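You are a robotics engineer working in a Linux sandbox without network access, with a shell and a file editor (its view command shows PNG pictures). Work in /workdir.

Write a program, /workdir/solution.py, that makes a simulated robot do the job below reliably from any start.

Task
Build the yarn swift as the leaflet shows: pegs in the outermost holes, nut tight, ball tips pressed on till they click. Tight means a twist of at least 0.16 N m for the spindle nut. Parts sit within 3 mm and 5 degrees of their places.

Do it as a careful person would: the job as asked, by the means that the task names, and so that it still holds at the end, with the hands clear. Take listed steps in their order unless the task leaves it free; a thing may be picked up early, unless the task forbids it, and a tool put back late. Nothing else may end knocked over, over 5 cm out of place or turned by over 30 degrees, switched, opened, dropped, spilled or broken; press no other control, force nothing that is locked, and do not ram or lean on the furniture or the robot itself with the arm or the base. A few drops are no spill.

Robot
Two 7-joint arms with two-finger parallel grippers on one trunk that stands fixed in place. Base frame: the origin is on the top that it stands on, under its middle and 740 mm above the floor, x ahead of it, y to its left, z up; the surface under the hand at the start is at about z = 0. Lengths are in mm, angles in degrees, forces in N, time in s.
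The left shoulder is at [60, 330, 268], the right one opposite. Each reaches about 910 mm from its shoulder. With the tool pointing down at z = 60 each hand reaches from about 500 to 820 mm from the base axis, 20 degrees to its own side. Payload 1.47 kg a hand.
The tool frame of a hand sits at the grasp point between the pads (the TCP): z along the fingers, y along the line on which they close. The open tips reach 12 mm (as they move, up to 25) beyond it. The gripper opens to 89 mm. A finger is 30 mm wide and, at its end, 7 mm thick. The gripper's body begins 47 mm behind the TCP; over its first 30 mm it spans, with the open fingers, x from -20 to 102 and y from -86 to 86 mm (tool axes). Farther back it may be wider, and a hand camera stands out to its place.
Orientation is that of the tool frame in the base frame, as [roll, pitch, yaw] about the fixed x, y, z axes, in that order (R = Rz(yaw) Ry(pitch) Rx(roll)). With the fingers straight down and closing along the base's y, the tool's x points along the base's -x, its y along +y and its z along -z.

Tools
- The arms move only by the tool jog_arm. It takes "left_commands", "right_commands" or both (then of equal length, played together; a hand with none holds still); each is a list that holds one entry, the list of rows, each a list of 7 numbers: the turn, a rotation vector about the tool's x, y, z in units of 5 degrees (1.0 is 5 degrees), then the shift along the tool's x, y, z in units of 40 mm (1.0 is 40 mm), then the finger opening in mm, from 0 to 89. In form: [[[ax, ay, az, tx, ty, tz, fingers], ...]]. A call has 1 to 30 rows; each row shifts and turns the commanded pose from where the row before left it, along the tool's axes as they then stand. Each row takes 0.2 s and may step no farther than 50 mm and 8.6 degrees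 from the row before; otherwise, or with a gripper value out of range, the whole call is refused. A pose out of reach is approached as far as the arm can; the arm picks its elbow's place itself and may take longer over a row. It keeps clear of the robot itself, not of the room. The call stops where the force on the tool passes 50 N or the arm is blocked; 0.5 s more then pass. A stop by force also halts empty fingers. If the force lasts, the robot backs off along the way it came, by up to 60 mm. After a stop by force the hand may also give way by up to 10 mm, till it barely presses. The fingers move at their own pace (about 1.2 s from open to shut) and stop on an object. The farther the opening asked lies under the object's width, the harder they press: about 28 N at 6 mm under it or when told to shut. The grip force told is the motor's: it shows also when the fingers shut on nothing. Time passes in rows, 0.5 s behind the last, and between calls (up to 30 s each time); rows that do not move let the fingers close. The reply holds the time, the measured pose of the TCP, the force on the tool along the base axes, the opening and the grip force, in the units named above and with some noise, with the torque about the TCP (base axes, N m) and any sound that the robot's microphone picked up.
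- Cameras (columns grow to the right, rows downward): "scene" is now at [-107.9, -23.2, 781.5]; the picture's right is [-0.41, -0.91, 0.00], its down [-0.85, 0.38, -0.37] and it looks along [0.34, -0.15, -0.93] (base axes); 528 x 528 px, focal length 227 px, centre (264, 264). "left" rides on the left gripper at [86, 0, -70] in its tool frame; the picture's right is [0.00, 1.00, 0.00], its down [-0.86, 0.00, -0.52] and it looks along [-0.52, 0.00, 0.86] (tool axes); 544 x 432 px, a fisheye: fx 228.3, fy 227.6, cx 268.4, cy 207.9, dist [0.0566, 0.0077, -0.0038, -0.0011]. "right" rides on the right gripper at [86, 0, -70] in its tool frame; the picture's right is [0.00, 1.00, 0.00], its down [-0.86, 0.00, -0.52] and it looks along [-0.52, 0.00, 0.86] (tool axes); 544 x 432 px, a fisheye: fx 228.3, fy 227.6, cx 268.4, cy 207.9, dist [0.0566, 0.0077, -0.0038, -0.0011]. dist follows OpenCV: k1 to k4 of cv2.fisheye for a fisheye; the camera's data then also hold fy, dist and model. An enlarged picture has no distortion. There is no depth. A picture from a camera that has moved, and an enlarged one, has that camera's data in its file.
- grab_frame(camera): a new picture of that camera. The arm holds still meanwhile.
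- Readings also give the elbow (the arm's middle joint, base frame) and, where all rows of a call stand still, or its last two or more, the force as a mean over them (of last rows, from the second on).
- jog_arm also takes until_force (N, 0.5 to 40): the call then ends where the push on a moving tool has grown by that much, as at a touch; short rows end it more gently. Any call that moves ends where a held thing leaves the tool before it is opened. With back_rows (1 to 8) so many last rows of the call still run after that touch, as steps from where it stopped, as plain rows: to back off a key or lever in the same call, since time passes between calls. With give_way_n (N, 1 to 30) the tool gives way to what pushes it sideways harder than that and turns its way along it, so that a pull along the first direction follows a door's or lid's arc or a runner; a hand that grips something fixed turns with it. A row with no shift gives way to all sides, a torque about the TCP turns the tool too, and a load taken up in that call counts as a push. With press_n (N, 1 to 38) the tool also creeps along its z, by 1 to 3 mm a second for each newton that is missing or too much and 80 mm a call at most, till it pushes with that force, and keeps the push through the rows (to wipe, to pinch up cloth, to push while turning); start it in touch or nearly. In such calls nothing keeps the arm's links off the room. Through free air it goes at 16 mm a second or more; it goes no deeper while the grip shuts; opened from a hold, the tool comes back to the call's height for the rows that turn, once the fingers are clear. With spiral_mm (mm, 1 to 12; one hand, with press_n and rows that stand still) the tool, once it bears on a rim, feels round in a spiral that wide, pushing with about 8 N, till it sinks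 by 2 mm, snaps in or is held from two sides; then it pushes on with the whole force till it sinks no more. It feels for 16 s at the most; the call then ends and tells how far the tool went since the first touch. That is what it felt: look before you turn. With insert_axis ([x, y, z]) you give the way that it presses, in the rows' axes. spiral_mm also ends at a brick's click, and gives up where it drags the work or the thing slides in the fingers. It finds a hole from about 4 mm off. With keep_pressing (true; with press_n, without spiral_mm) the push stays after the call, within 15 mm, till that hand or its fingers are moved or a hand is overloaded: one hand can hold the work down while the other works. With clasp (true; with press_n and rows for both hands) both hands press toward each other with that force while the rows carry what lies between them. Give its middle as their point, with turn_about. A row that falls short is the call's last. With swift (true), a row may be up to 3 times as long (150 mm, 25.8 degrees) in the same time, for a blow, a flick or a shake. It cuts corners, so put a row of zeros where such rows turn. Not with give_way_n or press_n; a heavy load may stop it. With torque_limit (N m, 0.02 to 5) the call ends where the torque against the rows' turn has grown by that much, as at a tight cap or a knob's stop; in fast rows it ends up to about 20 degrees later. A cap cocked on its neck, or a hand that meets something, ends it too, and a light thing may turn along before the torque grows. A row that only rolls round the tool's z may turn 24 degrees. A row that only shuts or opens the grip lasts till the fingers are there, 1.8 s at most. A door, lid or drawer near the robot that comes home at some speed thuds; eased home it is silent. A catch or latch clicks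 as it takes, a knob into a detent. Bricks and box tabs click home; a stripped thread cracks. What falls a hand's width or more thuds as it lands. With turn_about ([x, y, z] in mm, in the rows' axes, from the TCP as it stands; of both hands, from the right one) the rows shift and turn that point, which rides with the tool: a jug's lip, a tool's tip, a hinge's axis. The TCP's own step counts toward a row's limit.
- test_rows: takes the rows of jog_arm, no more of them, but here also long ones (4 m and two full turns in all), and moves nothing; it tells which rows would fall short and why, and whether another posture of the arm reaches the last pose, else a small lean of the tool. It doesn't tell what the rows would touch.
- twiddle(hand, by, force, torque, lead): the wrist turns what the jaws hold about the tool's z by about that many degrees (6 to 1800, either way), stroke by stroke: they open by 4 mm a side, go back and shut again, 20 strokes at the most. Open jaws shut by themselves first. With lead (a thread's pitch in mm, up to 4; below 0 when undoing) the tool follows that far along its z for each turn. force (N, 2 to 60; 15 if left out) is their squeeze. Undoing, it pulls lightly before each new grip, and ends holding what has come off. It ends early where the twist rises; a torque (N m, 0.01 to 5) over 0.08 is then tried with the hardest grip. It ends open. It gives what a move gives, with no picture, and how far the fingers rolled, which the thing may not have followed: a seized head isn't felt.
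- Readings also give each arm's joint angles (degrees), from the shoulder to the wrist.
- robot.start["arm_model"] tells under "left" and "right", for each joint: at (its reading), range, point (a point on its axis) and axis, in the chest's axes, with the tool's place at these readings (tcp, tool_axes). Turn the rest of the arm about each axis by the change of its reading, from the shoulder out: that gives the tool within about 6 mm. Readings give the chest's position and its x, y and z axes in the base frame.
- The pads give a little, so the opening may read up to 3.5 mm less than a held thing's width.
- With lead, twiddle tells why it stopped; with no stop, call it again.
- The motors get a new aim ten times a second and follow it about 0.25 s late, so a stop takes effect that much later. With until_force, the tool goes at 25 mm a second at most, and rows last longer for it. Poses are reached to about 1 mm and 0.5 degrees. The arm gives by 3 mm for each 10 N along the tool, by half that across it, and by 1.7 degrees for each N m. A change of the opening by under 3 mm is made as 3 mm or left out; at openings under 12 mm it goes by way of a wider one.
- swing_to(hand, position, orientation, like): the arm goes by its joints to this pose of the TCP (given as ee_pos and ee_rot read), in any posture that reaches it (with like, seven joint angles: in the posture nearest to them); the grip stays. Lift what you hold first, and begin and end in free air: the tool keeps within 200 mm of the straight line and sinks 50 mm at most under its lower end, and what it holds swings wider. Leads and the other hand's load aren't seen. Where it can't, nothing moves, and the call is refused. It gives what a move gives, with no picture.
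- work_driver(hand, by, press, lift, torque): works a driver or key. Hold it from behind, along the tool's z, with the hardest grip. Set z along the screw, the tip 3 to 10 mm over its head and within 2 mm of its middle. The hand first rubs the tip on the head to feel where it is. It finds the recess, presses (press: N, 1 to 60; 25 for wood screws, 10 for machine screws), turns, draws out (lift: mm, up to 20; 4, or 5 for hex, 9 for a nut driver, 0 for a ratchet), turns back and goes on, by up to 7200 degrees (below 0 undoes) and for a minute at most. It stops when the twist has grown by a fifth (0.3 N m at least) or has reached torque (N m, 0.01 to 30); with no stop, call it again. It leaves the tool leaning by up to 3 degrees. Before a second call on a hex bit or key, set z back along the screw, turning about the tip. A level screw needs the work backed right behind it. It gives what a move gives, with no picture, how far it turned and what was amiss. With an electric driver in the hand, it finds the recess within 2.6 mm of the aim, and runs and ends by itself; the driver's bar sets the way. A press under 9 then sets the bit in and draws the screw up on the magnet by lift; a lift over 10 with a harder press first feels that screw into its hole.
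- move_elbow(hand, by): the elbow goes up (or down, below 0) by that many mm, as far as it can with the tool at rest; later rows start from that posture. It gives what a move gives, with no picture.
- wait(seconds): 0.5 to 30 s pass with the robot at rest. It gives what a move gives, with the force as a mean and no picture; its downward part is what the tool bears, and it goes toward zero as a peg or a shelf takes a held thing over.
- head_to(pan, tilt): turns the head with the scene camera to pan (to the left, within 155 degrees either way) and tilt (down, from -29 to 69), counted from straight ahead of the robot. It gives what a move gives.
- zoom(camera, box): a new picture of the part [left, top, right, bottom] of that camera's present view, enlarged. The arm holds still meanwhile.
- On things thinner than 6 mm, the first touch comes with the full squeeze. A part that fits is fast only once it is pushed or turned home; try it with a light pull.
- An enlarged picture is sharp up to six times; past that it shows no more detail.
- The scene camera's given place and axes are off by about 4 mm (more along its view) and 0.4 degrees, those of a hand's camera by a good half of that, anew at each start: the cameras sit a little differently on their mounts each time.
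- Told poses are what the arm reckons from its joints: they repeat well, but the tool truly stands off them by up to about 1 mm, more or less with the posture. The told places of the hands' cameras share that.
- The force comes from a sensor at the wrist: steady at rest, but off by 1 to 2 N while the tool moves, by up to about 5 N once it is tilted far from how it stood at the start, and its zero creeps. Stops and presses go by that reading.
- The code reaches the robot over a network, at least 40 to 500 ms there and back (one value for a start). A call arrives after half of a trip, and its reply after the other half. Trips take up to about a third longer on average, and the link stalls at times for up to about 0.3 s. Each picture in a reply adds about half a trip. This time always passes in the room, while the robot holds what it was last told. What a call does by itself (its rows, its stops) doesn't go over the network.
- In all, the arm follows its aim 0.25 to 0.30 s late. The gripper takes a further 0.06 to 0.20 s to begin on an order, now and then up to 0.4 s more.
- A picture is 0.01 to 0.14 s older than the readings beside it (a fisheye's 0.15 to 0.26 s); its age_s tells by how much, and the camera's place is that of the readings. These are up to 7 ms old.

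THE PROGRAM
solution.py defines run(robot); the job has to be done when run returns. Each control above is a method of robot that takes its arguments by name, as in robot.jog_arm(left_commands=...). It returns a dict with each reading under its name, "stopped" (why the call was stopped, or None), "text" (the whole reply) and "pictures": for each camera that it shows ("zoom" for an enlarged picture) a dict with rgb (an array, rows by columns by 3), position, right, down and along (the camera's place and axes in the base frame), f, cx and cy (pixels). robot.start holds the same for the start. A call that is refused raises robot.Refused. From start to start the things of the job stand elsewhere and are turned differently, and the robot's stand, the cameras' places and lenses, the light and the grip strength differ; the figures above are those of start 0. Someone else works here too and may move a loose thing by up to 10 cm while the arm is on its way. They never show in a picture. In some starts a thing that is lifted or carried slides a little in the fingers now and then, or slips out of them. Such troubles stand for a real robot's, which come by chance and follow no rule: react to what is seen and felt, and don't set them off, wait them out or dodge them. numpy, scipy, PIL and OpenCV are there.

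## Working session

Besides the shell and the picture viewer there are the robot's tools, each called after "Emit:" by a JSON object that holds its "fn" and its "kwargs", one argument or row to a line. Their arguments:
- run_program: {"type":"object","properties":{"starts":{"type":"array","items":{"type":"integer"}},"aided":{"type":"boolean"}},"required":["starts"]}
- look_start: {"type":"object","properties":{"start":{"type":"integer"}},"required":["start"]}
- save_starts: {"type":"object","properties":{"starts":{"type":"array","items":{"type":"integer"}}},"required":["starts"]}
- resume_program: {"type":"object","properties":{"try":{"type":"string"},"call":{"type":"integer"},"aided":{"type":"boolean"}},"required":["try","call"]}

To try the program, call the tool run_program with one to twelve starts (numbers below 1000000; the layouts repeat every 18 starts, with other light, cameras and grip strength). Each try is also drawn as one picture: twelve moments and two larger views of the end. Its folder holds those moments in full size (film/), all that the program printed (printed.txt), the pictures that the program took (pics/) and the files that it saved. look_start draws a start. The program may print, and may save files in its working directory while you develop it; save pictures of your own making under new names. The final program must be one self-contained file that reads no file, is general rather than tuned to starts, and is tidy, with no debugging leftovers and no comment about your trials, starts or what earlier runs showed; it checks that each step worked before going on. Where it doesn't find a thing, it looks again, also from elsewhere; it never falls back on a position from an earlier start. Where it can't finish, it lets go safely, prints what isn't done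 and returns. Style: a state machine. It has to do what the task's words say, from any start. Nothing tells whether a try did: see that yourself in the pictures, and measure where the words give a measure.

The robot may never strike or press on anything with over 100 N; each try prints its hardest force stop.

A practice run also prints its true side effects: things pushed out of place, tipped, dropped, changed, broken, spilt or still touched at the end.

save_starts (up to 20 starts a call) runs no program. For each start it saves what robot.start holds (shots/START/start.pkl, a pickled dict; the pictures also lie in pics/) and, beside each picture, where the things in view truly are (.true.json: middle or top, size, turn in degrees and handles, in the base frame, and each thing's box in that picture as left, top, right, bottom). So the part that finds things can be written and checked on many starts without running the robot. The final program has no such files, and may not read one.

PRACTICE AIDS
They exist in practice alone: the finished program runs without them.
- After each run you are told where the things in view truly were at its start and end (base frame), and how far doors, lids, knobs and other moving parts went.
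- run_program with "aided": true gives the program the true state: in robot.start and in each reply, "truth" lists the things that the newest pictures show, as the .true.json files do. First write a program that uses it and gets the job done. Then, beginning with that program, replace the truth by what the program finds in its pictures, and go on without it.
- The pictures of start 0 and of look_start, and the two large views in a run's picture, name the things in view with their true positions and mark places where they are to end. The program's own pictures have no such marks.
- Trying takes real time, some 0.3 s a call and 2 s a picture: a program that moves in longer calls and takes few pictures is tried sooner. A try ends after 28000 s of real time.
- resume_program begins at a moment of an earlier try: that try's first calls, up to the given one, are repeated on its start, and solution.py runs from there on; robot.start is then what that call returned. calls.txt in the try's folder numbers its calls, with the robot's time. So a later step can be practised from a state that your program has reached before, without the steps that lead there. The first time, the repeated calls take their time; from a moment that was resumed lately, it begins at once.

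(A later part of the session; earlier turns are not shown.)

```bash
cd /workdir && cat src/00_head.py src/30_arms.py
```

```text
"""Builds the yarn swift as its leaflet shows.

Lengths are in mm, angles in degrees, forces in N. A pose is a 4 x 4 matrix. A part's own frame
lies in the middle of its underside (a peg's under its collar), z up and x along a bar.
"""
import math
from collections import namedtuple
from contextlib import suppress
from copy import copy
from itertools import islice, product

import cv2
import numpy as np
from scipy.optimize import least_squares
from scipy.sparse.csgraph import dijkstra
from scipy.spatial.transform import Rotation as Rot


class Trouble(Exception):
    """A step did not go as it should."""


# ---------------------------------------------------------------- geometry

UP = np.array([0., 0., 1.])


def norm(v):
    return np.linalg.norm(v, axis=-1)


def dot(a, b):
    return np.sum(a * b, -1)


def unit(v):
    return v / np.maximum(norm(v), 1e-9)[..., None]


def wrap(deg, period=360.):
    return (deg + period / 2) % period - period / 2


def lattice(*ranges):
    """A row for each combination of the values."""
    return np.stack(np.meshgrid(*ranges), -1).reshape(-1, len(ranges))


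def flat(deg):
    """Level unit vector(s) at a heading."""
    a = np.radians(deg)
    return np.stack([np.cos(a), np.sin(a), np.zeros_like(a)], -1)


def heading_of(v):
    return np.degrees(np.arctan2(v[..., 1], v[..., 0]))


def frame(place=(0, 0, 0), axes=np.eye(3)):
    place, axes = np.asarray(place, float), np.asarray(axes, float)
    pose = np.zeros(np.broadcast_shapes(place.shape[:-1], axes.shape[:-2]) + (4, 4))
    pose[..., :3, :3], pose[..., :3, 3], pose[..., 3, 3] = axes, place, 1
    return pose


def upright(place, yaw=0.):
    ahead = flat(np.asarray(yaw, float))
    return frame(place, np.stack([ahead, np.cross(UP, ahead), UP + 0 * ahead], -1))


def downward(place, heading, lean=0.):
    """Tool pose: fingers down, the camera toward heading, the wrist leaning that way by lean."""
    heading, lean = np.broadcast_arrays(np.asarray(heading, float), np.radians(lean))
    ahead, c, s = flat(heading), np.cos(lean)[..., None], np.sin(lean)[..., None]
    return frame(place, np.stack([ahead * c - UP * s, flat(heading - 90), -UP * c - ahead * s], -1))


def nudge(six):
    """Pose from a shift and a rotation vector."""
    return frame(six[:3], Rot.from_rotvec(six[3:], degrees=True).as_matrix())


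def shifted(pose, by):
    return frame(pose[..., :3, 3] + by, pose[..., :3, :3])


def raised(pose, by):
    return shifted(pose, UP * by)


def carry(pose, points):
    return np.asarray(points, float) @ pose[:3, :3].T + pose[:3, 3]


def place_of(pose):
    return pose[..., :3, 3]


def yaw_of(pose):
    return heading_of(pose[..., :3, 0])


def tilt_of(pose):
    return math.degrees(math.acos(np.clip(pose[2, 2], -1, 1)))


def turn_between(a, b):
    return Rot.from_matrix(a[:3, :3].T @ b[:3, :3]).as_rotvec(degrees=True)


def between(a, b, share):
    turn = Rot.from_rotvec(turn_between(a, b) * share, degrees=True).as_matrix()
    return frame(place_of(a) + (place_of(b) - place_of(a)) * share, a[:3, :3] @ turn)


inv = np.linalg.inv


# ---------------------------------------------------------------- the arms

class Chain:
    """One arm's joints, built from the model that the robot gives."""

    def __init__(self, model, chest):
        self.at = np.array(model['at'])
        self.limits = np.array(model['range'])
        self.points = np.array(model['point']) + chest
        self.axes = unit(np.array(model['axis']))
        self.tcp = np.array(model['tcp']) + chest
        self.tool = Rot.from_matrix(np.array(model['tool_axes']).T).as_matrix()
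        self.shoulder = self.points[0]
        points, axes, tool = (v[0] for v in self.forward(np.zeros((1, 7))))
        self.signs = np.sign([axes[0, 2], axes[4, 2], axes[6, 2]])
        self.upper, self.fore = points[3] - points[1], points[4] - points[3]
        self.wrist = place_of(tool) - points[4]

    def forward(self, q):
        """Joint points, joint axes and tool poses for rows of joint angles."""
        turn, shift = np.tile(np.eye(3), (len(q), 1, 1)), np.zeros((len(q), 3))
        points, axes = [], []
        for j in range(7):
            points.append(turn @ self.points[j] + shift)
            axes.append(turn @ self.axes[j])
            step = Rot.from_rotvec(np.outer(q[:, j] - self.at[j], self.axes[j]), degrees=True)
            turn = turn @ step.as_matrix()
            shift = points[-1] - turn @ self.points[j]
        return np.stack(points, 1), np.stack(axes, 1), frame(turn @ self.tcp + shift, turn @ self.tool)

    def inverse(self, poses):
        """Joint angles with the elbow upright for tool poses, and which of them are in reach."""
        poses = np.reshape(poses, (-1, 4, 4))
        z = poses[:, :3, 2]
        upper, fore = norm(self.upper), norm(self.fore)
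        hub = place_of(poses) - self.wrist[2] * z - self.shoulder
        out = unit(hub * [1, 1, 0])
        side = unit(out - z * dot(out, z)[:, None])
        for _ in range(8):
            wrist = hub + self.wrist[0] * side
            ahead, span = np.sign(dot(wrist, out)), np.maximum(norm(wrist), 1.)
            azimuth = heading_of(wrist * ahead[:, None])
            rise = np.arctan2(norm(wrist[:, :2]) * ahead, wrist[:, 2])
            a, b = (np.arccos(np.clip((m * m + span ** 2 - n * n) / (2 * m * span), -1, 1))
                    for m, n in ((upper, fore), (fore, upper)))
            pitch = rise + b - math.atan2(self.fore[0], self.fore[2])
            axis = flat(azimuth) * np.sin(pitch)[:, None] + UP * np.cos(pitch)[:, None]
            normal = flat(azimuth + 90)
            hinge = np.cross(axis, z)
            hinge = unit(hinge * np.sign(dot(hinge, normal))[:, None] + 1e-3 * normal)
            before, side = side, unit(np.cross(z, hinge))

        def angle(start, end, about):
            return np.degrees(np.arctan2(dot(np.cross(start, end), about), dot(start, end)))

        shoulder = np.degrees(rise - a - math.atan2(self.upper[0], self.upper[2]))
        q = np.stack([azimuth * self.signs[0], shoulder, 0 * azimuth, np.degrees(pitch) - shoulder,
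                      angle(normal, hinge, axis) * self.signs[1], angle(axis, z, hinge),
                      angle(side, poses[:, :3, 0], z) * self.signs[2]], 1)
        ok = (span < upper + fore - 12) & (span > 90) & (norm(side - before) < .01)
        ok &= np.all((q > self.limits[:, 0] + 4) & (q < self.limits[:, 1] - 4), 1)
        return q, ok


SHUT_TIP = 24.3


def tip_reach(opening):
    """How far the fingertips stand beyond the TCP."""
    return float(np.interp(opening, (22, 32, 45, 60, 75, 89), (25, 24.7, 23.5, 20.9, 17, 12)))


class Hand:
    """An arm with its gripper and camera. aim is the pose that the motors were last given."""

    def __init__(self, robot, name, readings):
        self.robot, self.name, self.readings = robot, name, readings
        self.chain = Chain(robot.start['arm_model'][name], np.array(robot.start['chest position']))
        lens = robot.start['pictures'][name]
        self.eye = inv(self.pose) @ Picture(lens).told
        self.lens = np.array([[lens['f'], 0, lens['cx']], [0, lens['fy'], lens['cy']], [0, 0, 1]])
        self.distortion, self.picture_size = np.array(lens['dist'], float), lens['rgb'].shape[1::-1]
        self.mount = np.eye(4)
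        self.aim, self.opening, self.trail = self.pose, min(self.width, 89.), []
        self.load, self.load_pose, self.clicked = None, None, False

    def reading(self, what):
        return np.array(self.readings[f'{self.name}_{what}'], float)

    @property
    def pose(self):
        return frame(self.reading('ee_pos'), Rot.from_euler('xyz', self.reading('ee_rot'), degrees=True).as_matrix())

    @property
    def joints(self):
        return self.reading('joint angles')

    @property
    def width(self):
        return float(self.reading('width'))

    @property
    def thrust(self):
        """How hard the hand presses down."""
        return float(self.reading('contact_force')[2])

    @property
    def holding(self):
        return self.load is not None and self.width > 3 and self.reading('finger_force') > 10

    def call(self, control, **arguments):
        try:
            reply = getattr(self.robot, control)(**arguments)
        except self.robot.Refused as refusal:
            raise Trouble(f'{control} was refused: {refusal}') from refusal
        self.readings.update({key: value for key, value in reply.items() if key != 'pictures'})
        heard = reply['text'].partition('heard:')[2]
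        self.clicked |= 'snap' in heard or 'click' in heard
        return reply

    def jog(self, poses, **options):
        """One row to each of the poses. Tells why the call stopped early, if it did."""
        rows = [[*(turn_between(a, b) / 5), *(place_of(inv(a) @ b) / 40), self.opening]
                for a, b in zip([self.aim, *poses], poses)]
        stopped = self.call('jog_arm', **{f'{self.name}_commands': [np.array(rows).tolist()]}, **options)['stopped']
        if 'press_n' in options:
            self.aim = self.pose
        elif stopped:
            way = unit(place_of(poses[-1]) - place_of(self.aim))
            self.aim = shifted(self.aim, way * dot(way, place_of(self.pose) - place_of(self.aim)))
        else:
            self.aim = poses[-1]
        if norm(place_of(self.aim) - place_of(self.pose)) > 8 + .6 * norm(self.reading('contact_force')):
            self.aim = self.pose
            return stopped or 'fell short'
        return stopped

    def glide(self, goal, step=30., **options):
        """Moves in a straight line, by step mm a row. Tells why it stopped early, if it did."""
        count = math.ceil(max(norm(place_of(goal) - place_of(self.aim)) / step,
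                              norm(turn_between(self.aim, goal)) / min(step / 2, 7), 1e-3))
        poses = [between(self.aim, goal, (k + 1) / count) for k in range(count)]
        for first in range(0, count, 30):
            stopped = self.jog(poses[first:first + 30], **options)
            if stopped:
                return stopped
        return None

    def move(self, goal, step=30., **options):
        stopped = self.glide(goal, step, **options)
        if stopped:
            raise Trouble(f'the {self.name} hand was stopped: {stopped}')

    def home_in(self, goal, tolerance=.35):
        """Comes down on a pose, again and again with the miss taken out, as the joints have play."""
        aim = goal
        for _ in range(3):
            self.move(raised(aim, 8))
            self.jog([raised(aim, 4), aim])
            miss = place_of(goal) - place_of(self.pose)
            if norm(miss[:2]) < tolerance:
                break
            aim = shifted(aim, .7 * miss)

    def swing(self, goal, joints):
        """Goes by the joints to a pose. Where the robot won't swing, the tool is led along the same way."""
        angles = Rot.from_matrix(goal[:3, :3]).as_euler('xyz', degrees=True)
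        try:
            stopped = self.call('swing_to', hand=self.name, position=place_of(goal).tolist(),
                                orientation=angles.tolist(), like=joints.tolist())['stopped']
        except Trouble:
            way = np.linspace(self.joints, joints, 2 + int(abs(joints - self.joints).max() / 10))
            for pose in [*self.chain.forward(way)[2][1:-1], goal]:
                self.move(pose)
            return
        self.aim = self.pose if stopped else goal
        if stopped:
            raise Trouble(f'the {self.name} arm was stopped: {stopped}')

    def set_fingers(self, opening):
        self.opening = float(np.clip(opening, 0, 89))
        for _ in range(3):
            before = self.width
            self.jog([self.aim] * 2)
            if abs(self.width - self.opening) < 2 or abs(self.width - before) < .5 or self.reading('finger_force') > 15:
                break

    def look(self, point, radius):
        """An enlarged picture of what lies within radius of a point."""
        local = carry(inv(self.pose @ self.eye), point)
        middle = cv2.fisheye.distortPoints(local[None, None, :2] / max(local[2], 1.), self.lens, self.distortion)[0, 0]
        half = int(np.clip(self.lens[0, 0] * radius / norm(local), 36, 140))
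        corner = np.clip(middle - half, 0, np.array(self.picture_size) - 2 * half).astype(int)
        return self.zoom([*corner.tolist(), *(corner + 2 * half).tolist()])

    def zoom(self, box):
        data = self.call('zoom', camera=self.name, box=box)['pictures']['zoom']
        return Picture(data, self.mount, (self.pose, self.width, tip_reach(self.width)))


def tipping(hub, point, angle):
    """How the cross moves when it tips on its spindle, down on the side of a point."""
    out = unit((point - hub) * [1, 1, 0])
    return frame(hub + 10 * out) @ nudge([0, 0, 0, *(np.cross(UP, out) * angle)]) @ frame(-hub - 10 * out)


class Push:
    """A push at the end of an arm. The cross tips on its spindle under it, so the hand follows that arc.

    seat is the tool's pose with the part home and the cross level; height tells how far the part is from home.
    """
    PLAY, SLACK, GIVE = 4.3, .7, .11

    def __init__(self, hand, hub, seat, height):
        self.hand, self.hub, self.seat = hand, hub, seat
        self.rest, self.lead = hand.thrust, UP * height
        self.follow([self.tipped(shifted(seat, self.lead), angle) for angle in np.linspace(0, self.PLAY, 10)])

    def tipped(self, pose, angle):
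        return tipping(self.hub, place_of(self.seat), angle) @ pose

    def follow(self, poses):
        stopped = self.hand.jog(poses)
        if stopped:
            raise Trouble(f'the push was stopped: {stopped}')
        self.force = self.hand.thrust - self.rest
        self.angle = self.PLAY + self.SLACK + self.GIVE * self.force
        *self.drift, self.height = place_of(self.tipped(self.hand.pose, -self.angle)) - place_of(self.seat)

    def press(self, force, lowest):
        """Goes deeper till the part clicks, the force is reached or the height is down to lowest."""
        while not self.hand.clicked and self.force < force and self.height > lowest:
            by = np.clip(.6 * (force - self.force), 1, 2.5)
            self.lead = self.lead - [*(.4 * np.array(self.drift)), by]
            self.follow([self.tipped(shifted(self.seat, self.lead + UP * left), self.angle) for left in (by / 2, 0)])

    def rock(self, radius):
        """Circles about the line of the push, to free a part that has tilted or caught on an edge."""
        leads = [*(self.lead + radius * flat(np.arange(0, 361, 45))), self.lead]
        self.follow([self.tipped(shifted(self.seat, lead), self.angle) for lead in leads])

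    def ease_off(self):
        """Takes the force off and lets the cross come back level."""
        slack, shares = UP * self.height, np.linspace(1, 0, 12)
        leads = slack + np.outer(np.maximum(2 * shares - 1, 0), self.lead - slack)
        self.hand.jog([self.tipped(shifted(self.seat, lead), self.angle * s) for lead, s in zip(leads, shares)])
```

```bash
cd /workdir && cat src/10_parts.py src/40_room.py
```

```text
# ---------------------------------------------------------------- shapes of the parts

def ring(centre, radius):
    rim = flat(np.linspace(0, 360, int(np.clip(5 * radius, 24, 64)), endpoint=False))
    return np.asarray(centre, float) + radius * rim, np.cross(UP, rim)


def stretch(a, b, spacing=3.):
    a, b = np.asarray(a, float), np.asarray(b, float)
    count = max(2, int(norm(b - a) / spacing))
    shares = (np.arange(count)[:, None] + .5) / count
    return a + shares * (b - a), np.tile(unit(b - a), (count, 1))


class Drum(namedtuple('Drum', 'z0 r0 z1 r1 rims', defaults=('both',))):
    """A round solid about z; rims names the ends that show as edges."""

    def edges(self, eye):
        found = [ring((0, 0, z), r) for z, r, end in ((self.z0, self.r0, 'bottom'), (self.z1, self.r1, 'top'))
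                 if self.rims in ('both', end)]
        grazing = (self.r0 + (self.r1 - self.r0) * (eye[2] - self.z0) / (self.z1 - self.z0)) / max(norm(eye[:2]), 1e-6)
        if abs(grazing) < .9 and self.z1 - self.z0 > 4:
            for side in flat(heading_of(eye) + np.array([1, -1]) * math.degrees(math.acos(grazing))):
                found.append(stretch(side * self.r0 + UP * self.z0, side * self.r1 + UP * self.z1, 2.))
        return found

    def holds(self, p):
        radius = np.interp(p[..., 2], (self.z0, self.z1), (self.r0, self.r1))
        return (p[..., 2] > self.z0) & (p[..., 2] < self.z1) & (norm(p[..., :2]) < radius - .05)


class Globe(namedtuple('Globe', 'z radius')):
    """A ball, cut off at z = 0."""

    def edges(self, eye):
        view = eye - UP * self.z
        near = self.radius / norm(view)
        across = unit(np.cross(view, [.01, 1, 0]))
        axes = np.stack([across, np.cross(unit(view), across), unit(view)])
        points, tangents = ring((0, 0, self.radius * near), self.radius * math.sqrt(1 - near ** 2))
        points = points @ axes + UP * self.z
        return [(points[points[:, 2] > 0], (tangents @ axes)[points[:, 2] > 0])]

    def holds(self, p):
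        return (p[..., 2] > 0) & (norm(p - UP * self.z) < self.radius - .3)


class Block(namedtuple('Block', 'x0 x1 width z0 z1')):
    """A stretch of a bar."""

    def edges(self, eye):
        half = self.width / 2
        found = [stretch((self.x0, y, z), (self.x1, y, z)) for y in (-half, half) for z in (self.z0, self.z1)]
        return found + [stretch((x, -half, self.z1), (x, half, self.z1), 1.5) for x in (self.x0, self.x1)]

    def holds(self, p):
        return ((p[..., 0] > self.x0) & (p[..., 0] < self.x1) & (abs(p[..., 1]) < self.width / 2)
                & (p[..., 2] > self.z0) & (p[..., 2] < self.z1))


class Bore(namedtuple('Bore', 'x z radius')):
    """The mouth of a hole."""

    def edges(self, eye):
        return [ring((self.x, 0, self.z), self.radius)]

    def holds(self, p):
        return np.zeros(p.shape[:-1], bool)


class Notch(namedtuple('Notch', 'x width z')):
    """Two edges across a bar, x from its middle."""

    def edges(self, eye):
        half = self.width / 2 - 3
        return [stretch((x, -half, self.z), (x, half, self.z), 1.5) for x in (-self.x, self.x)]

    def holds(self, p):
        return np.zeros(p.shape[:-1], bool)


def bar(length, width, height, notch_up, holes=()):
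    """A bar with chamfered edges; its middle hole comes last."""
    end, face, notch, mouth = length / 2, width - .4, width / 2 + .3, width / 2 + 1.8
    holes = [Bore(side * x, height, 5.15) for x in holes for side in (-1, 1)]
    if not notch_up:
        return [Block(-end, end, face, 0, height), *holes, Bore(0, height, 5.15)]
    return [Block(-end, -mouth, face, 0, height), Block(mouth, end, face, 0, height), Notch(notch, width, height - 1.5),
            Block(-notch, notch, face, 0, height / 2), *holes, Bore(0, height / 2, 5.15)]


def bored(height, side, face, hole):
    """The top of a turned part: its chamfer and its countersunk hole."""
    return [Drum(height - 1, side, height, face, 'top'), Bore(0, height, hole + 1), Bore(0, height - 1, hole)]


SPINDLE_TOP = 115.
SPINDLE = [Drum(95, 4.09, SPINDLE_TOP - 1.5, 4.09, 'none'), Drum(SPINDLE_TOP - 1.5, 4.09, SPINDLE_TOP, 3.05, 'top')]
PEG_TOP, PEG_SHOULDER, PEG_STEM = 99.5, 89.5, 16.
STUD = [Drum(PEG_SHOULDER, 3.85, PEG_TOP - 1.6, 3.85, 'none'), Drum(PEG_TOP - 1.6, 3.85, PEG_TOP, 2.85, 'top')]
PEG_HOLES = (120., 160., 200.)
PEG_RADIUS = PEG_HOLES[-1]
RACK_PLACES = (-84., -28., 28., 84.)

# The room that a thing takes: length, width, lowest and highest z. A round thing has no length.
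Kind = namedtuple('Kind', 'patch length width bottom top solids')
KINDS = {
    'base': Kind('foot', 300, 40, 0, 22, [*bar(300, 40, 22, True)[:-1], Drum(22, 4.09, 95, 4.09, 'none'), *SPINDLE]),
    'foot': Kind('foot', 300, 40, 0, 22, bar(300, 40, 22, False)),
    'lower arm': Kind('arm', 440, 34, 0, 18, bar(440, 34, 18, True, PEG_HOLES)),
    'upper arm': Kind('arm', 440, 34, 0, 18, bar(440, 34, 18, False, PEG_HOLES)),
    'spacer': Kind('spacer', 0, 45, 0, 40, [Drum(0, 22, 12, 22, 'bottom'), Drum(12, 22, 39, 17.1, 'none'),
                                            Bore(0, 0, 5.5), *bored(39.6, 17.1, 16.2, 4.5)]),
    'washer': Kind('washer', 0, 32, 0, 8, [Drum(0, 16, 6.6, 16, 'bottom'), *bored(7.6, 16, 15.55, 4.45)]),
    'nut': Kind('nut', 0, 29, 0, 14, [Drum(0, 9, 4, 9), Drum(4, 14.7, 13, 14.7, 'bottom'),
                                      Bore(0, 0, 5.3), *bored(14, 14.7, 14.2, 4.3)]),
    'ball': Kind('ball', 0, 28, 0, 24, [Globe(10, 13.6), Drum(0, 9.8, 4, 12.2, 'bottom'),
                                        Bore(0, 0, 5.2), Bore(0, 1, 4.1)]),
    'peg': Kind('peg', 0, 14, -PEG_STEM, PEG_TOP, [Drum(-PEG_STEM, 4.8, 0, 4.8, 'none'), Drum(0, 14, 3.5, 14),
                                                   Drum(6, 6.85, PEG_SHOULDER, 6.85, 'top'), *STUD]),
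    'rack': Kind('rack', 232, 50, 0, 22, None),
    'leaflet': Kind('leaflet', 430, 10, 0, 263, None),
}
KIT = ('lower arm', 'upper arm', 'base', 'foot', 'leaflet', 'rack', 'spacer', 'nut',
       *['washer'] * 2, *['ball'] * 4, *['peg'] * 4)
# Bars that look alike from afar; the first has its notch up.
TWINS = {'arm': ('lower arm', 'upper arm'), 'foot': ('base', 'foot')}
# The tilts at which a part can come to rest on the table.
RESTS = {'base': (0, 90), 'spacer': (0, 100, 180), 'nut': (0, 90, 180), 'ball': (0, 112, 145, 180), 'peg': (94.5,)}


def resting(name, tilt):
    """The pose of a part that rests on the table with its middle over the origin and its top tilted toward x."""
    kind = KINDS[name]
    if not tilt:
        return np.eye(4)
    pose = nudge([0, 0, 0, 0, tilt, 0]) @ upright(-UP * (kind.bottom + kind.top) / 2, 90 * bool(kind.length))
    eye = carry(inv(pose), (0, 999, 0))
    points = np.vstack([edge for solid in kind.solids for edge, _ in solid.edges(eye)])
    return raised(pose, -carry(pose, points)[:, 2].min())


class Part:
    """A thing of the kit. pose is None while it is missing; misses are the places where it was sought in vain."""

    def __init__(self, name, pose=None):
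        self.name, self.pose, self.fitted, self.misses = name, pose, False, []

    @property
    def kind(self):
        return KINDS[self.name]

    @property
    def fallen(self):
        return self.pose is not None and tilt_of(self.pose) > 45

    @property
    def rest(self):
        """The part's pose in a level frame under its middle."""
        return resting(self.name, tilt_of(self.pose) * self.fallen)

    @property
    def ground(self):
        """That level frame, on the table."""
        level = self.pose @ inv(self.rest)
        return upright(place_of(level) * [1, 1, 0], yaw_of(level))

    def lose(self):
        if self.pose is not None:
            self.misses.append(self.pose)
        self.pose, self.fitted = None, False

    def find(self, ground):
        """Notes where the part was sighted. The rack's ends look alike, so it has turned as little as it can."""
        if self.name == 'rack' and self.misses:
            before = yaw_of(self.misses[-1])
            ground = upright(place_of(ground), before + wrap(yaw_of(ground) - before, 180))
        self.pose = ground @ resting(self.name, RESTS.get(self.name, (0,))[0])


# ---------------------------------------------------------------- keeping clear of things

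# A box about a pose; radius rounds its upright edges outward and pad all of them.
Obstacle = namedtuple('Obstacle', 'pose half radius pad', defaults=(0., 0.))
TABLE_FAR, WALL_GAP = 750., 85.
# Nearer than this to the other arm, or to a shoulder's column, the robot may refuse a move.
ARM_GAP, COLUMN_GAP = 64., 16.
LEAFLET_SLANT, LEAFLET_LEAN = 305., 30.


def post(x, y, radius, bottom, top):
    return Obstacle(frame((x, y, (bottom + top) / 2)), (0, 0, (top - bottom) / 2), radius)


MAST = [post(0, 0, 52, 0, 98), Obstacle(nudge([-72, 0, 450, 0, -4.6, 0]), (0, 0, 380), 34.)]


def obstacles_of(name, pose):
    kind = KINDS[name]
    if name == 'leaflet':
        sheet = pose @ nudge([0, 0, 0, -LEAFLET_LEAN, 0, 0]) @ frame((0, 0, LEAFLET_SLANT / 2))
        return [Obstacle(sheet, (kind.length / 2, 2, LEAFLET_SLANT / 2)),
                Obstacle(pose @ frame((0, 230, kind.top / 2)), (kind.length / 2, 80, kind.top / 2))]
    middle, half = pose @ frame((0, 0, (kind.bottom + kind.top) / 2)), (kind.top - kind.bottom) / 2
    if not kind.length:
        return [Obstacle(middle, (0, 0, half), kind.width / 2)]
    found = [Obstacle(middle, (kind.length / 2, kind.width / 2, half))]
    if name == 'base':
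        found.append(Obstacle(pose @ frame((0, 0, SPINDLE_TOP / 2)), (0, 0, SPINDLE_TOP / 2), 4.))
    return found


def gaps(obstacles, balls):
    """The least distance between the obstacles and each row of balls (x, y, z, radius)."""
    centres = balls[..., :3].reshape(-1, 3).T
    least = np.full(centres.shape[1], 999.)
    for o in obstacles:
        x, y, z = abs(o.pose[:3, :3].T @ (centres - place_of(o.pose)[:, None])) - np.reshape(o.half, (3, 1))
        side = np.sqrt(np.maximum(x, 0) ** 2 + np.maximum(y, 0) ** 2) + np.minimum(np.maximum(x, y), 0) - o.radius
        gap = np.sqrt(np.maximum(side, 0) ** 2 + np.maximum(z, 0) ** 2) + np.minimum(np.maximum(side, z), 0)
        least = np.minimum(least, gap - o.pad)
    return (least.reshape(balls.shape[:-1]) - balls[..., 3]).min(-1)


def placed(poses, balls):
    """Balls given in a frame, at each of that frame's poses."""
    centres = balls[:, :3] @ np.swapaxes(poses[..., :3, :3], -1, -2) + place_of(poses)[..., None, :]
    return np.concatenate([centres, np.broadcast_to(balls[:, 3:], centres.shape[:-1] + (1,))], -1)


def part_balls(name):
    kind = KINDS[name]
    if kind.length:
        end = (kind.length - kind.width) / 2 + 4
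        return np.array([(x, 0, kind.top / 2, kind.width / 2) for x in np.linspace(-end, end, int(end / 10))])
    heights = np.arange(kind.bottom + 7, kind.top, 14) if name == 'peg' else [kind.top / 2]
    return np.array([(0, 0, z, kind.width / 2) for z in heights])


def gripper_balls(opening):
    pad, tip, knuckle = opening / 2, tip_reach(opening), 33 + .43 * opening
    half = [(x, pad + 3.5, tip - 4, 4) for x in (-11, 0, 11)]
    half += [(x, pad + 6, tip - back, 6.5) for x in (-9, 9) for back in (15, 27)]
    half += [(0, pad + 16, -14, 15), (0, knuckle, -34, 16), (0, 28, -64, 20), (0, 16, -112, 34), (-34, 8, -92, 20)]
    middle = [(0, 0, -66, 19), (50, 0, -80, 18), (86, 0, -72, 20), (0, 0, -160, 44)]
    return np.array(half + [(x, -y, z, r) for x, y, z, r in half] + middle)


def arm_balls(chain, q):
    """Balls along the upper arm and along the rest of the arm, and the tool's poses."""
    points, axes, tool = chain.forward(q)
    shoulder, top, elbow, wrist, hub = (points[:, j] for j in (1, 2, 3, 4, 6))
    fore = unit(axes[:, 4] * np.sign(dot(axes[:, 4], wrist - elbow))[:, None])

    def stack(*balls):
        return np.stack([np.c_[centre, np.full(len(q), radius)] for centre, radius in balls], 1)

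    upper = stack((shoulder, 68), *((shoulder + (top - shoulder) * share, 62) for share in (.25, .5, .75)))
    rest = stack((elbow, 80), *((wrist - fore * back, 56) for back in (280, 210, 140, 70)), (wrist, 60),
                 (hub, 44), (hub - tool[:, :3, 2] * 50, 48), (hub - tool[:, :3, 2] * 97, 56))
    return upper, rest, tool


def shortest_way(chain, nodes, clearance, margin):
    """The joint angles on the way from the first node to the second; near these two it may pass closer than margin."""
    allowed = np.minimum(clearance(nodes) - 3, margin)
    cost = norm((nodes[:, None] - nodes) * [1, 1, 1, .7, .3, .3, .3]) + 25
    clear = set()
    while True:
        before = dijkstra(cost, indices=0, return_predecessors=True)[1]
        if before[1] < 0:
            return None
        path = [1]
        while path[0]:
            path.insert(0, before[path[0]])
        for a, b in set(zip(path, path[1:])) - clear:
            line = np.linspace(nodes[a], nodes[b], 6 + int(abs(nodes[b] - nodes[a]).max() / 2))
            gone = np.r_[0, np.cumsum(norm(np.diff(place_of(chain.forward(line)[2]), axis=0)))] * margin / 250
            needed = np.minimum(allowed[a] + gone, allowed[b] + gone[-1] - gone)
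            if np.any(clearance(line) < np.minimum(needed, margin)):
                cost[a, b] = cost[b, a] = 0
                break
            clear.add((a, b))
        else:
            return nodes[path[1:]]


class Room:
    """What stands where, and ways for the arms between it."""
    MARGIN = 25.

    def __init__(self, hands, table_sides):
        self.hands, self.table_sides, self.leeway = hands, table_sides, 0.
        self.parts = [Part(name) for name in KIT]

    def named(self, *names):
        return [part for part in self.parts if part.name in names]

    def missing(self):
        return [part for part in self.parts if part.pose is None]

    def shapes(self, parts):
        return [o for part in parts if part.pose is not None for o in obstacles_of(part.name, part.pose)]

    def take_stock(self, pictures):
        """Looks for the missing parts in pictures from high up; fainter signs count for one that was seen before."""
        seen = {}
        for part in self.missing():
            if part in self.racked():
                continue
            patches = [part.kind.patch] + ['tipped base'] * bool(part.name == 'base' and part.misses)
            same = [other for other in self.parts if other.kind.patch == patches[0]]
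            if patches[0] not in seen:
                seen[patches[0]] = [(s, place_of(picture.pose)) for picture, patch in product(pictures, patches)
                                    for s in sight(picture, patch, len(same) + 2, .7 if part.misses else 1)]
            taken = MAST + self.columns() + self.shapes(other for other in self.parts if other not in self.racked())
            tall = self.shapes(other for other in same if other.fitted or other.name == 'peg')
            free = [s for s, eye in seen[patches[0]] if gaps(taken, np.array([[*place_of(s.pose)[:2], 3, 6]])) > 0
                    and gaps(tall, np.linspace([*place_of(s.pose), 6], [*eye, 6], 60)) > 0]
            if free:
                part.find(max(free, key=lambda s: s.score - .1 * sum(
                    norm(place_of(s.pose - miss)) < 15 for miss in part.misses)).pose)
                self.fill_rack()

    def racked(self):
        """The pegs that have not left the rack."""
        return [peg for peg in self.named('peg') if not (peg.fitted or peg.misses)]

    def fill_rack(self):
        rack, = self.named('rack')
        for peg, x in zip(self.named('peg'), RACK_PLACES):
            if rack.pose is not None and peg in self.racked():
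                peg.pose = rack.pose @ frame((x, 0, rack.kind.top))

    def walls(self):
        return [Obstacle(frame((0, self.table_sides[0] - WALL_GAP - 500, 0)), (2000, 500, 2000)),
                Obstacle(frame((TABLE_FAR + WALL_GAP + 500, 0, 0)), (500, 2000, 2000))]

    def columns(self):
        return [post(*hand.chain.shoulder[:2], 64, 0, 290) for hand in self.hands]

    def obstacles(self, hand, without=()):
        """Everything that a hand's arm has to keep clear of, but the table."""
        found = self.walls() + MAST + [column._replace(pad=COLUMN_GAP - self.leeway) for column in self.columns()]
        for other in self.hands:
            if other is not hand:
                upper, rest, tool = arm_balls(other.chain, other.joints[None])
                balls = np.vstack([upper[0], rest[0], placed(tool[0], gripper_balls(other.opening)[-8:])])
                found += [Obstacle(frame(ball[:3]), (0, 0, 0), 0., ball[3] + ARM_GAP - self.leeway) for ball in balls]
        return found + self.shapes(part for part in self.parts if part is not hand.load and part not in without)

    def clearance(self, hand, q, obstacles, tool_balls):
        """How far the arm, with these balls at its tool, keeps from the obstacles and from itself."""
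        upper, rest, tool = arm_balls(hand.chain, q)
        carried = placed(tool, tool_balls)
        apart = norm(carried[:, :, None, :3] - upper[:, None, :, :3]) - carried[:, :, None, 3] - upper[:, None, :, 3]
        return np.minimum.reduce([gaps(obstacles, np.hstack([rest, carried])), apart.min((1, 2)),
                                  gaps(self.walls(), upper) + self.MARGIN])

    def route(self, hand, start, goal, obstacles, tool_balls):
        """Joint angles to swing through, one after the other, from start to goal; or None."""
        obstacles = obstacles + [Obstacle(frame((0, 0, -500)), (2000, 2000, 500))]
        ends = hand.chain.forward(np.stack([start, goal]))[2]
        vias = [raised(end, by) for end in ends for by in (40, 90, 150, 220)]
        vias += [shifted(end, (by, 0, by / 2)) for end in ends for by in (70, 150)]
        foot = hand.chain.shoulder * [1, 1, 0]
        for share in (0, .5, 1):
            pose = hand.chain.forward((start + (goal - start) * share)[None])[2][0]
            out = unit(place_of(pose) * [1, 1, 0] - foot)
            vias += [frame(foot + out * radius + UP * z, pose[:3, :3])
                     for radius in (240, 340, 440) for z in (200, 290, 380)]
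        q, ok = hand.chain.inverse(np.array(vias))
        q = np.vstack([q[ok], *hand.trail])

        def clearance(joints):
            return self.clearance(hand, joints, obstacles, tool_balls)

        for margin in (self.MARGIN, self.MARGIN / 3):
            path = shortest_way(hand.chain, np.vstack([start, goal, q[clearance(q) > margin]]), clearance, margin)
            if path is not None:
                return path
        return None

    def travel(self, hand, goal):
        """Swings a hand, with what it holds, to a pose in free air."""
        q, ok = hand.chain.inverse(goal)
        balls = gripper_balls(hand.width)
        if hand.load:
            balls = np.vstack([balls, placed(hand.load_pose, part_balls(hand.load.name))])
        path = self.route(hand, hand.joints, q[0], self.obstacles(hand), balls) if ok[0] else None
        if path is None:
            raise Trouble(f'the {hand.name} hand has no free way to {place_of(goal).round()}')
        stops, hand.trail = [], [hand.joints, *path]
        for a, b in zip(hand.trail, path):
            count = 1 + int(abs(b - a)[0] / 75)
            stops += [a + (b - a) * (k + 1) / count for k in range(count)]
        for joints in stops[:-1]:
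            hand.swing(hand.chain.forward(joints[None])[2][0], joints)
        hand.swing(goal, stops[-1])
```

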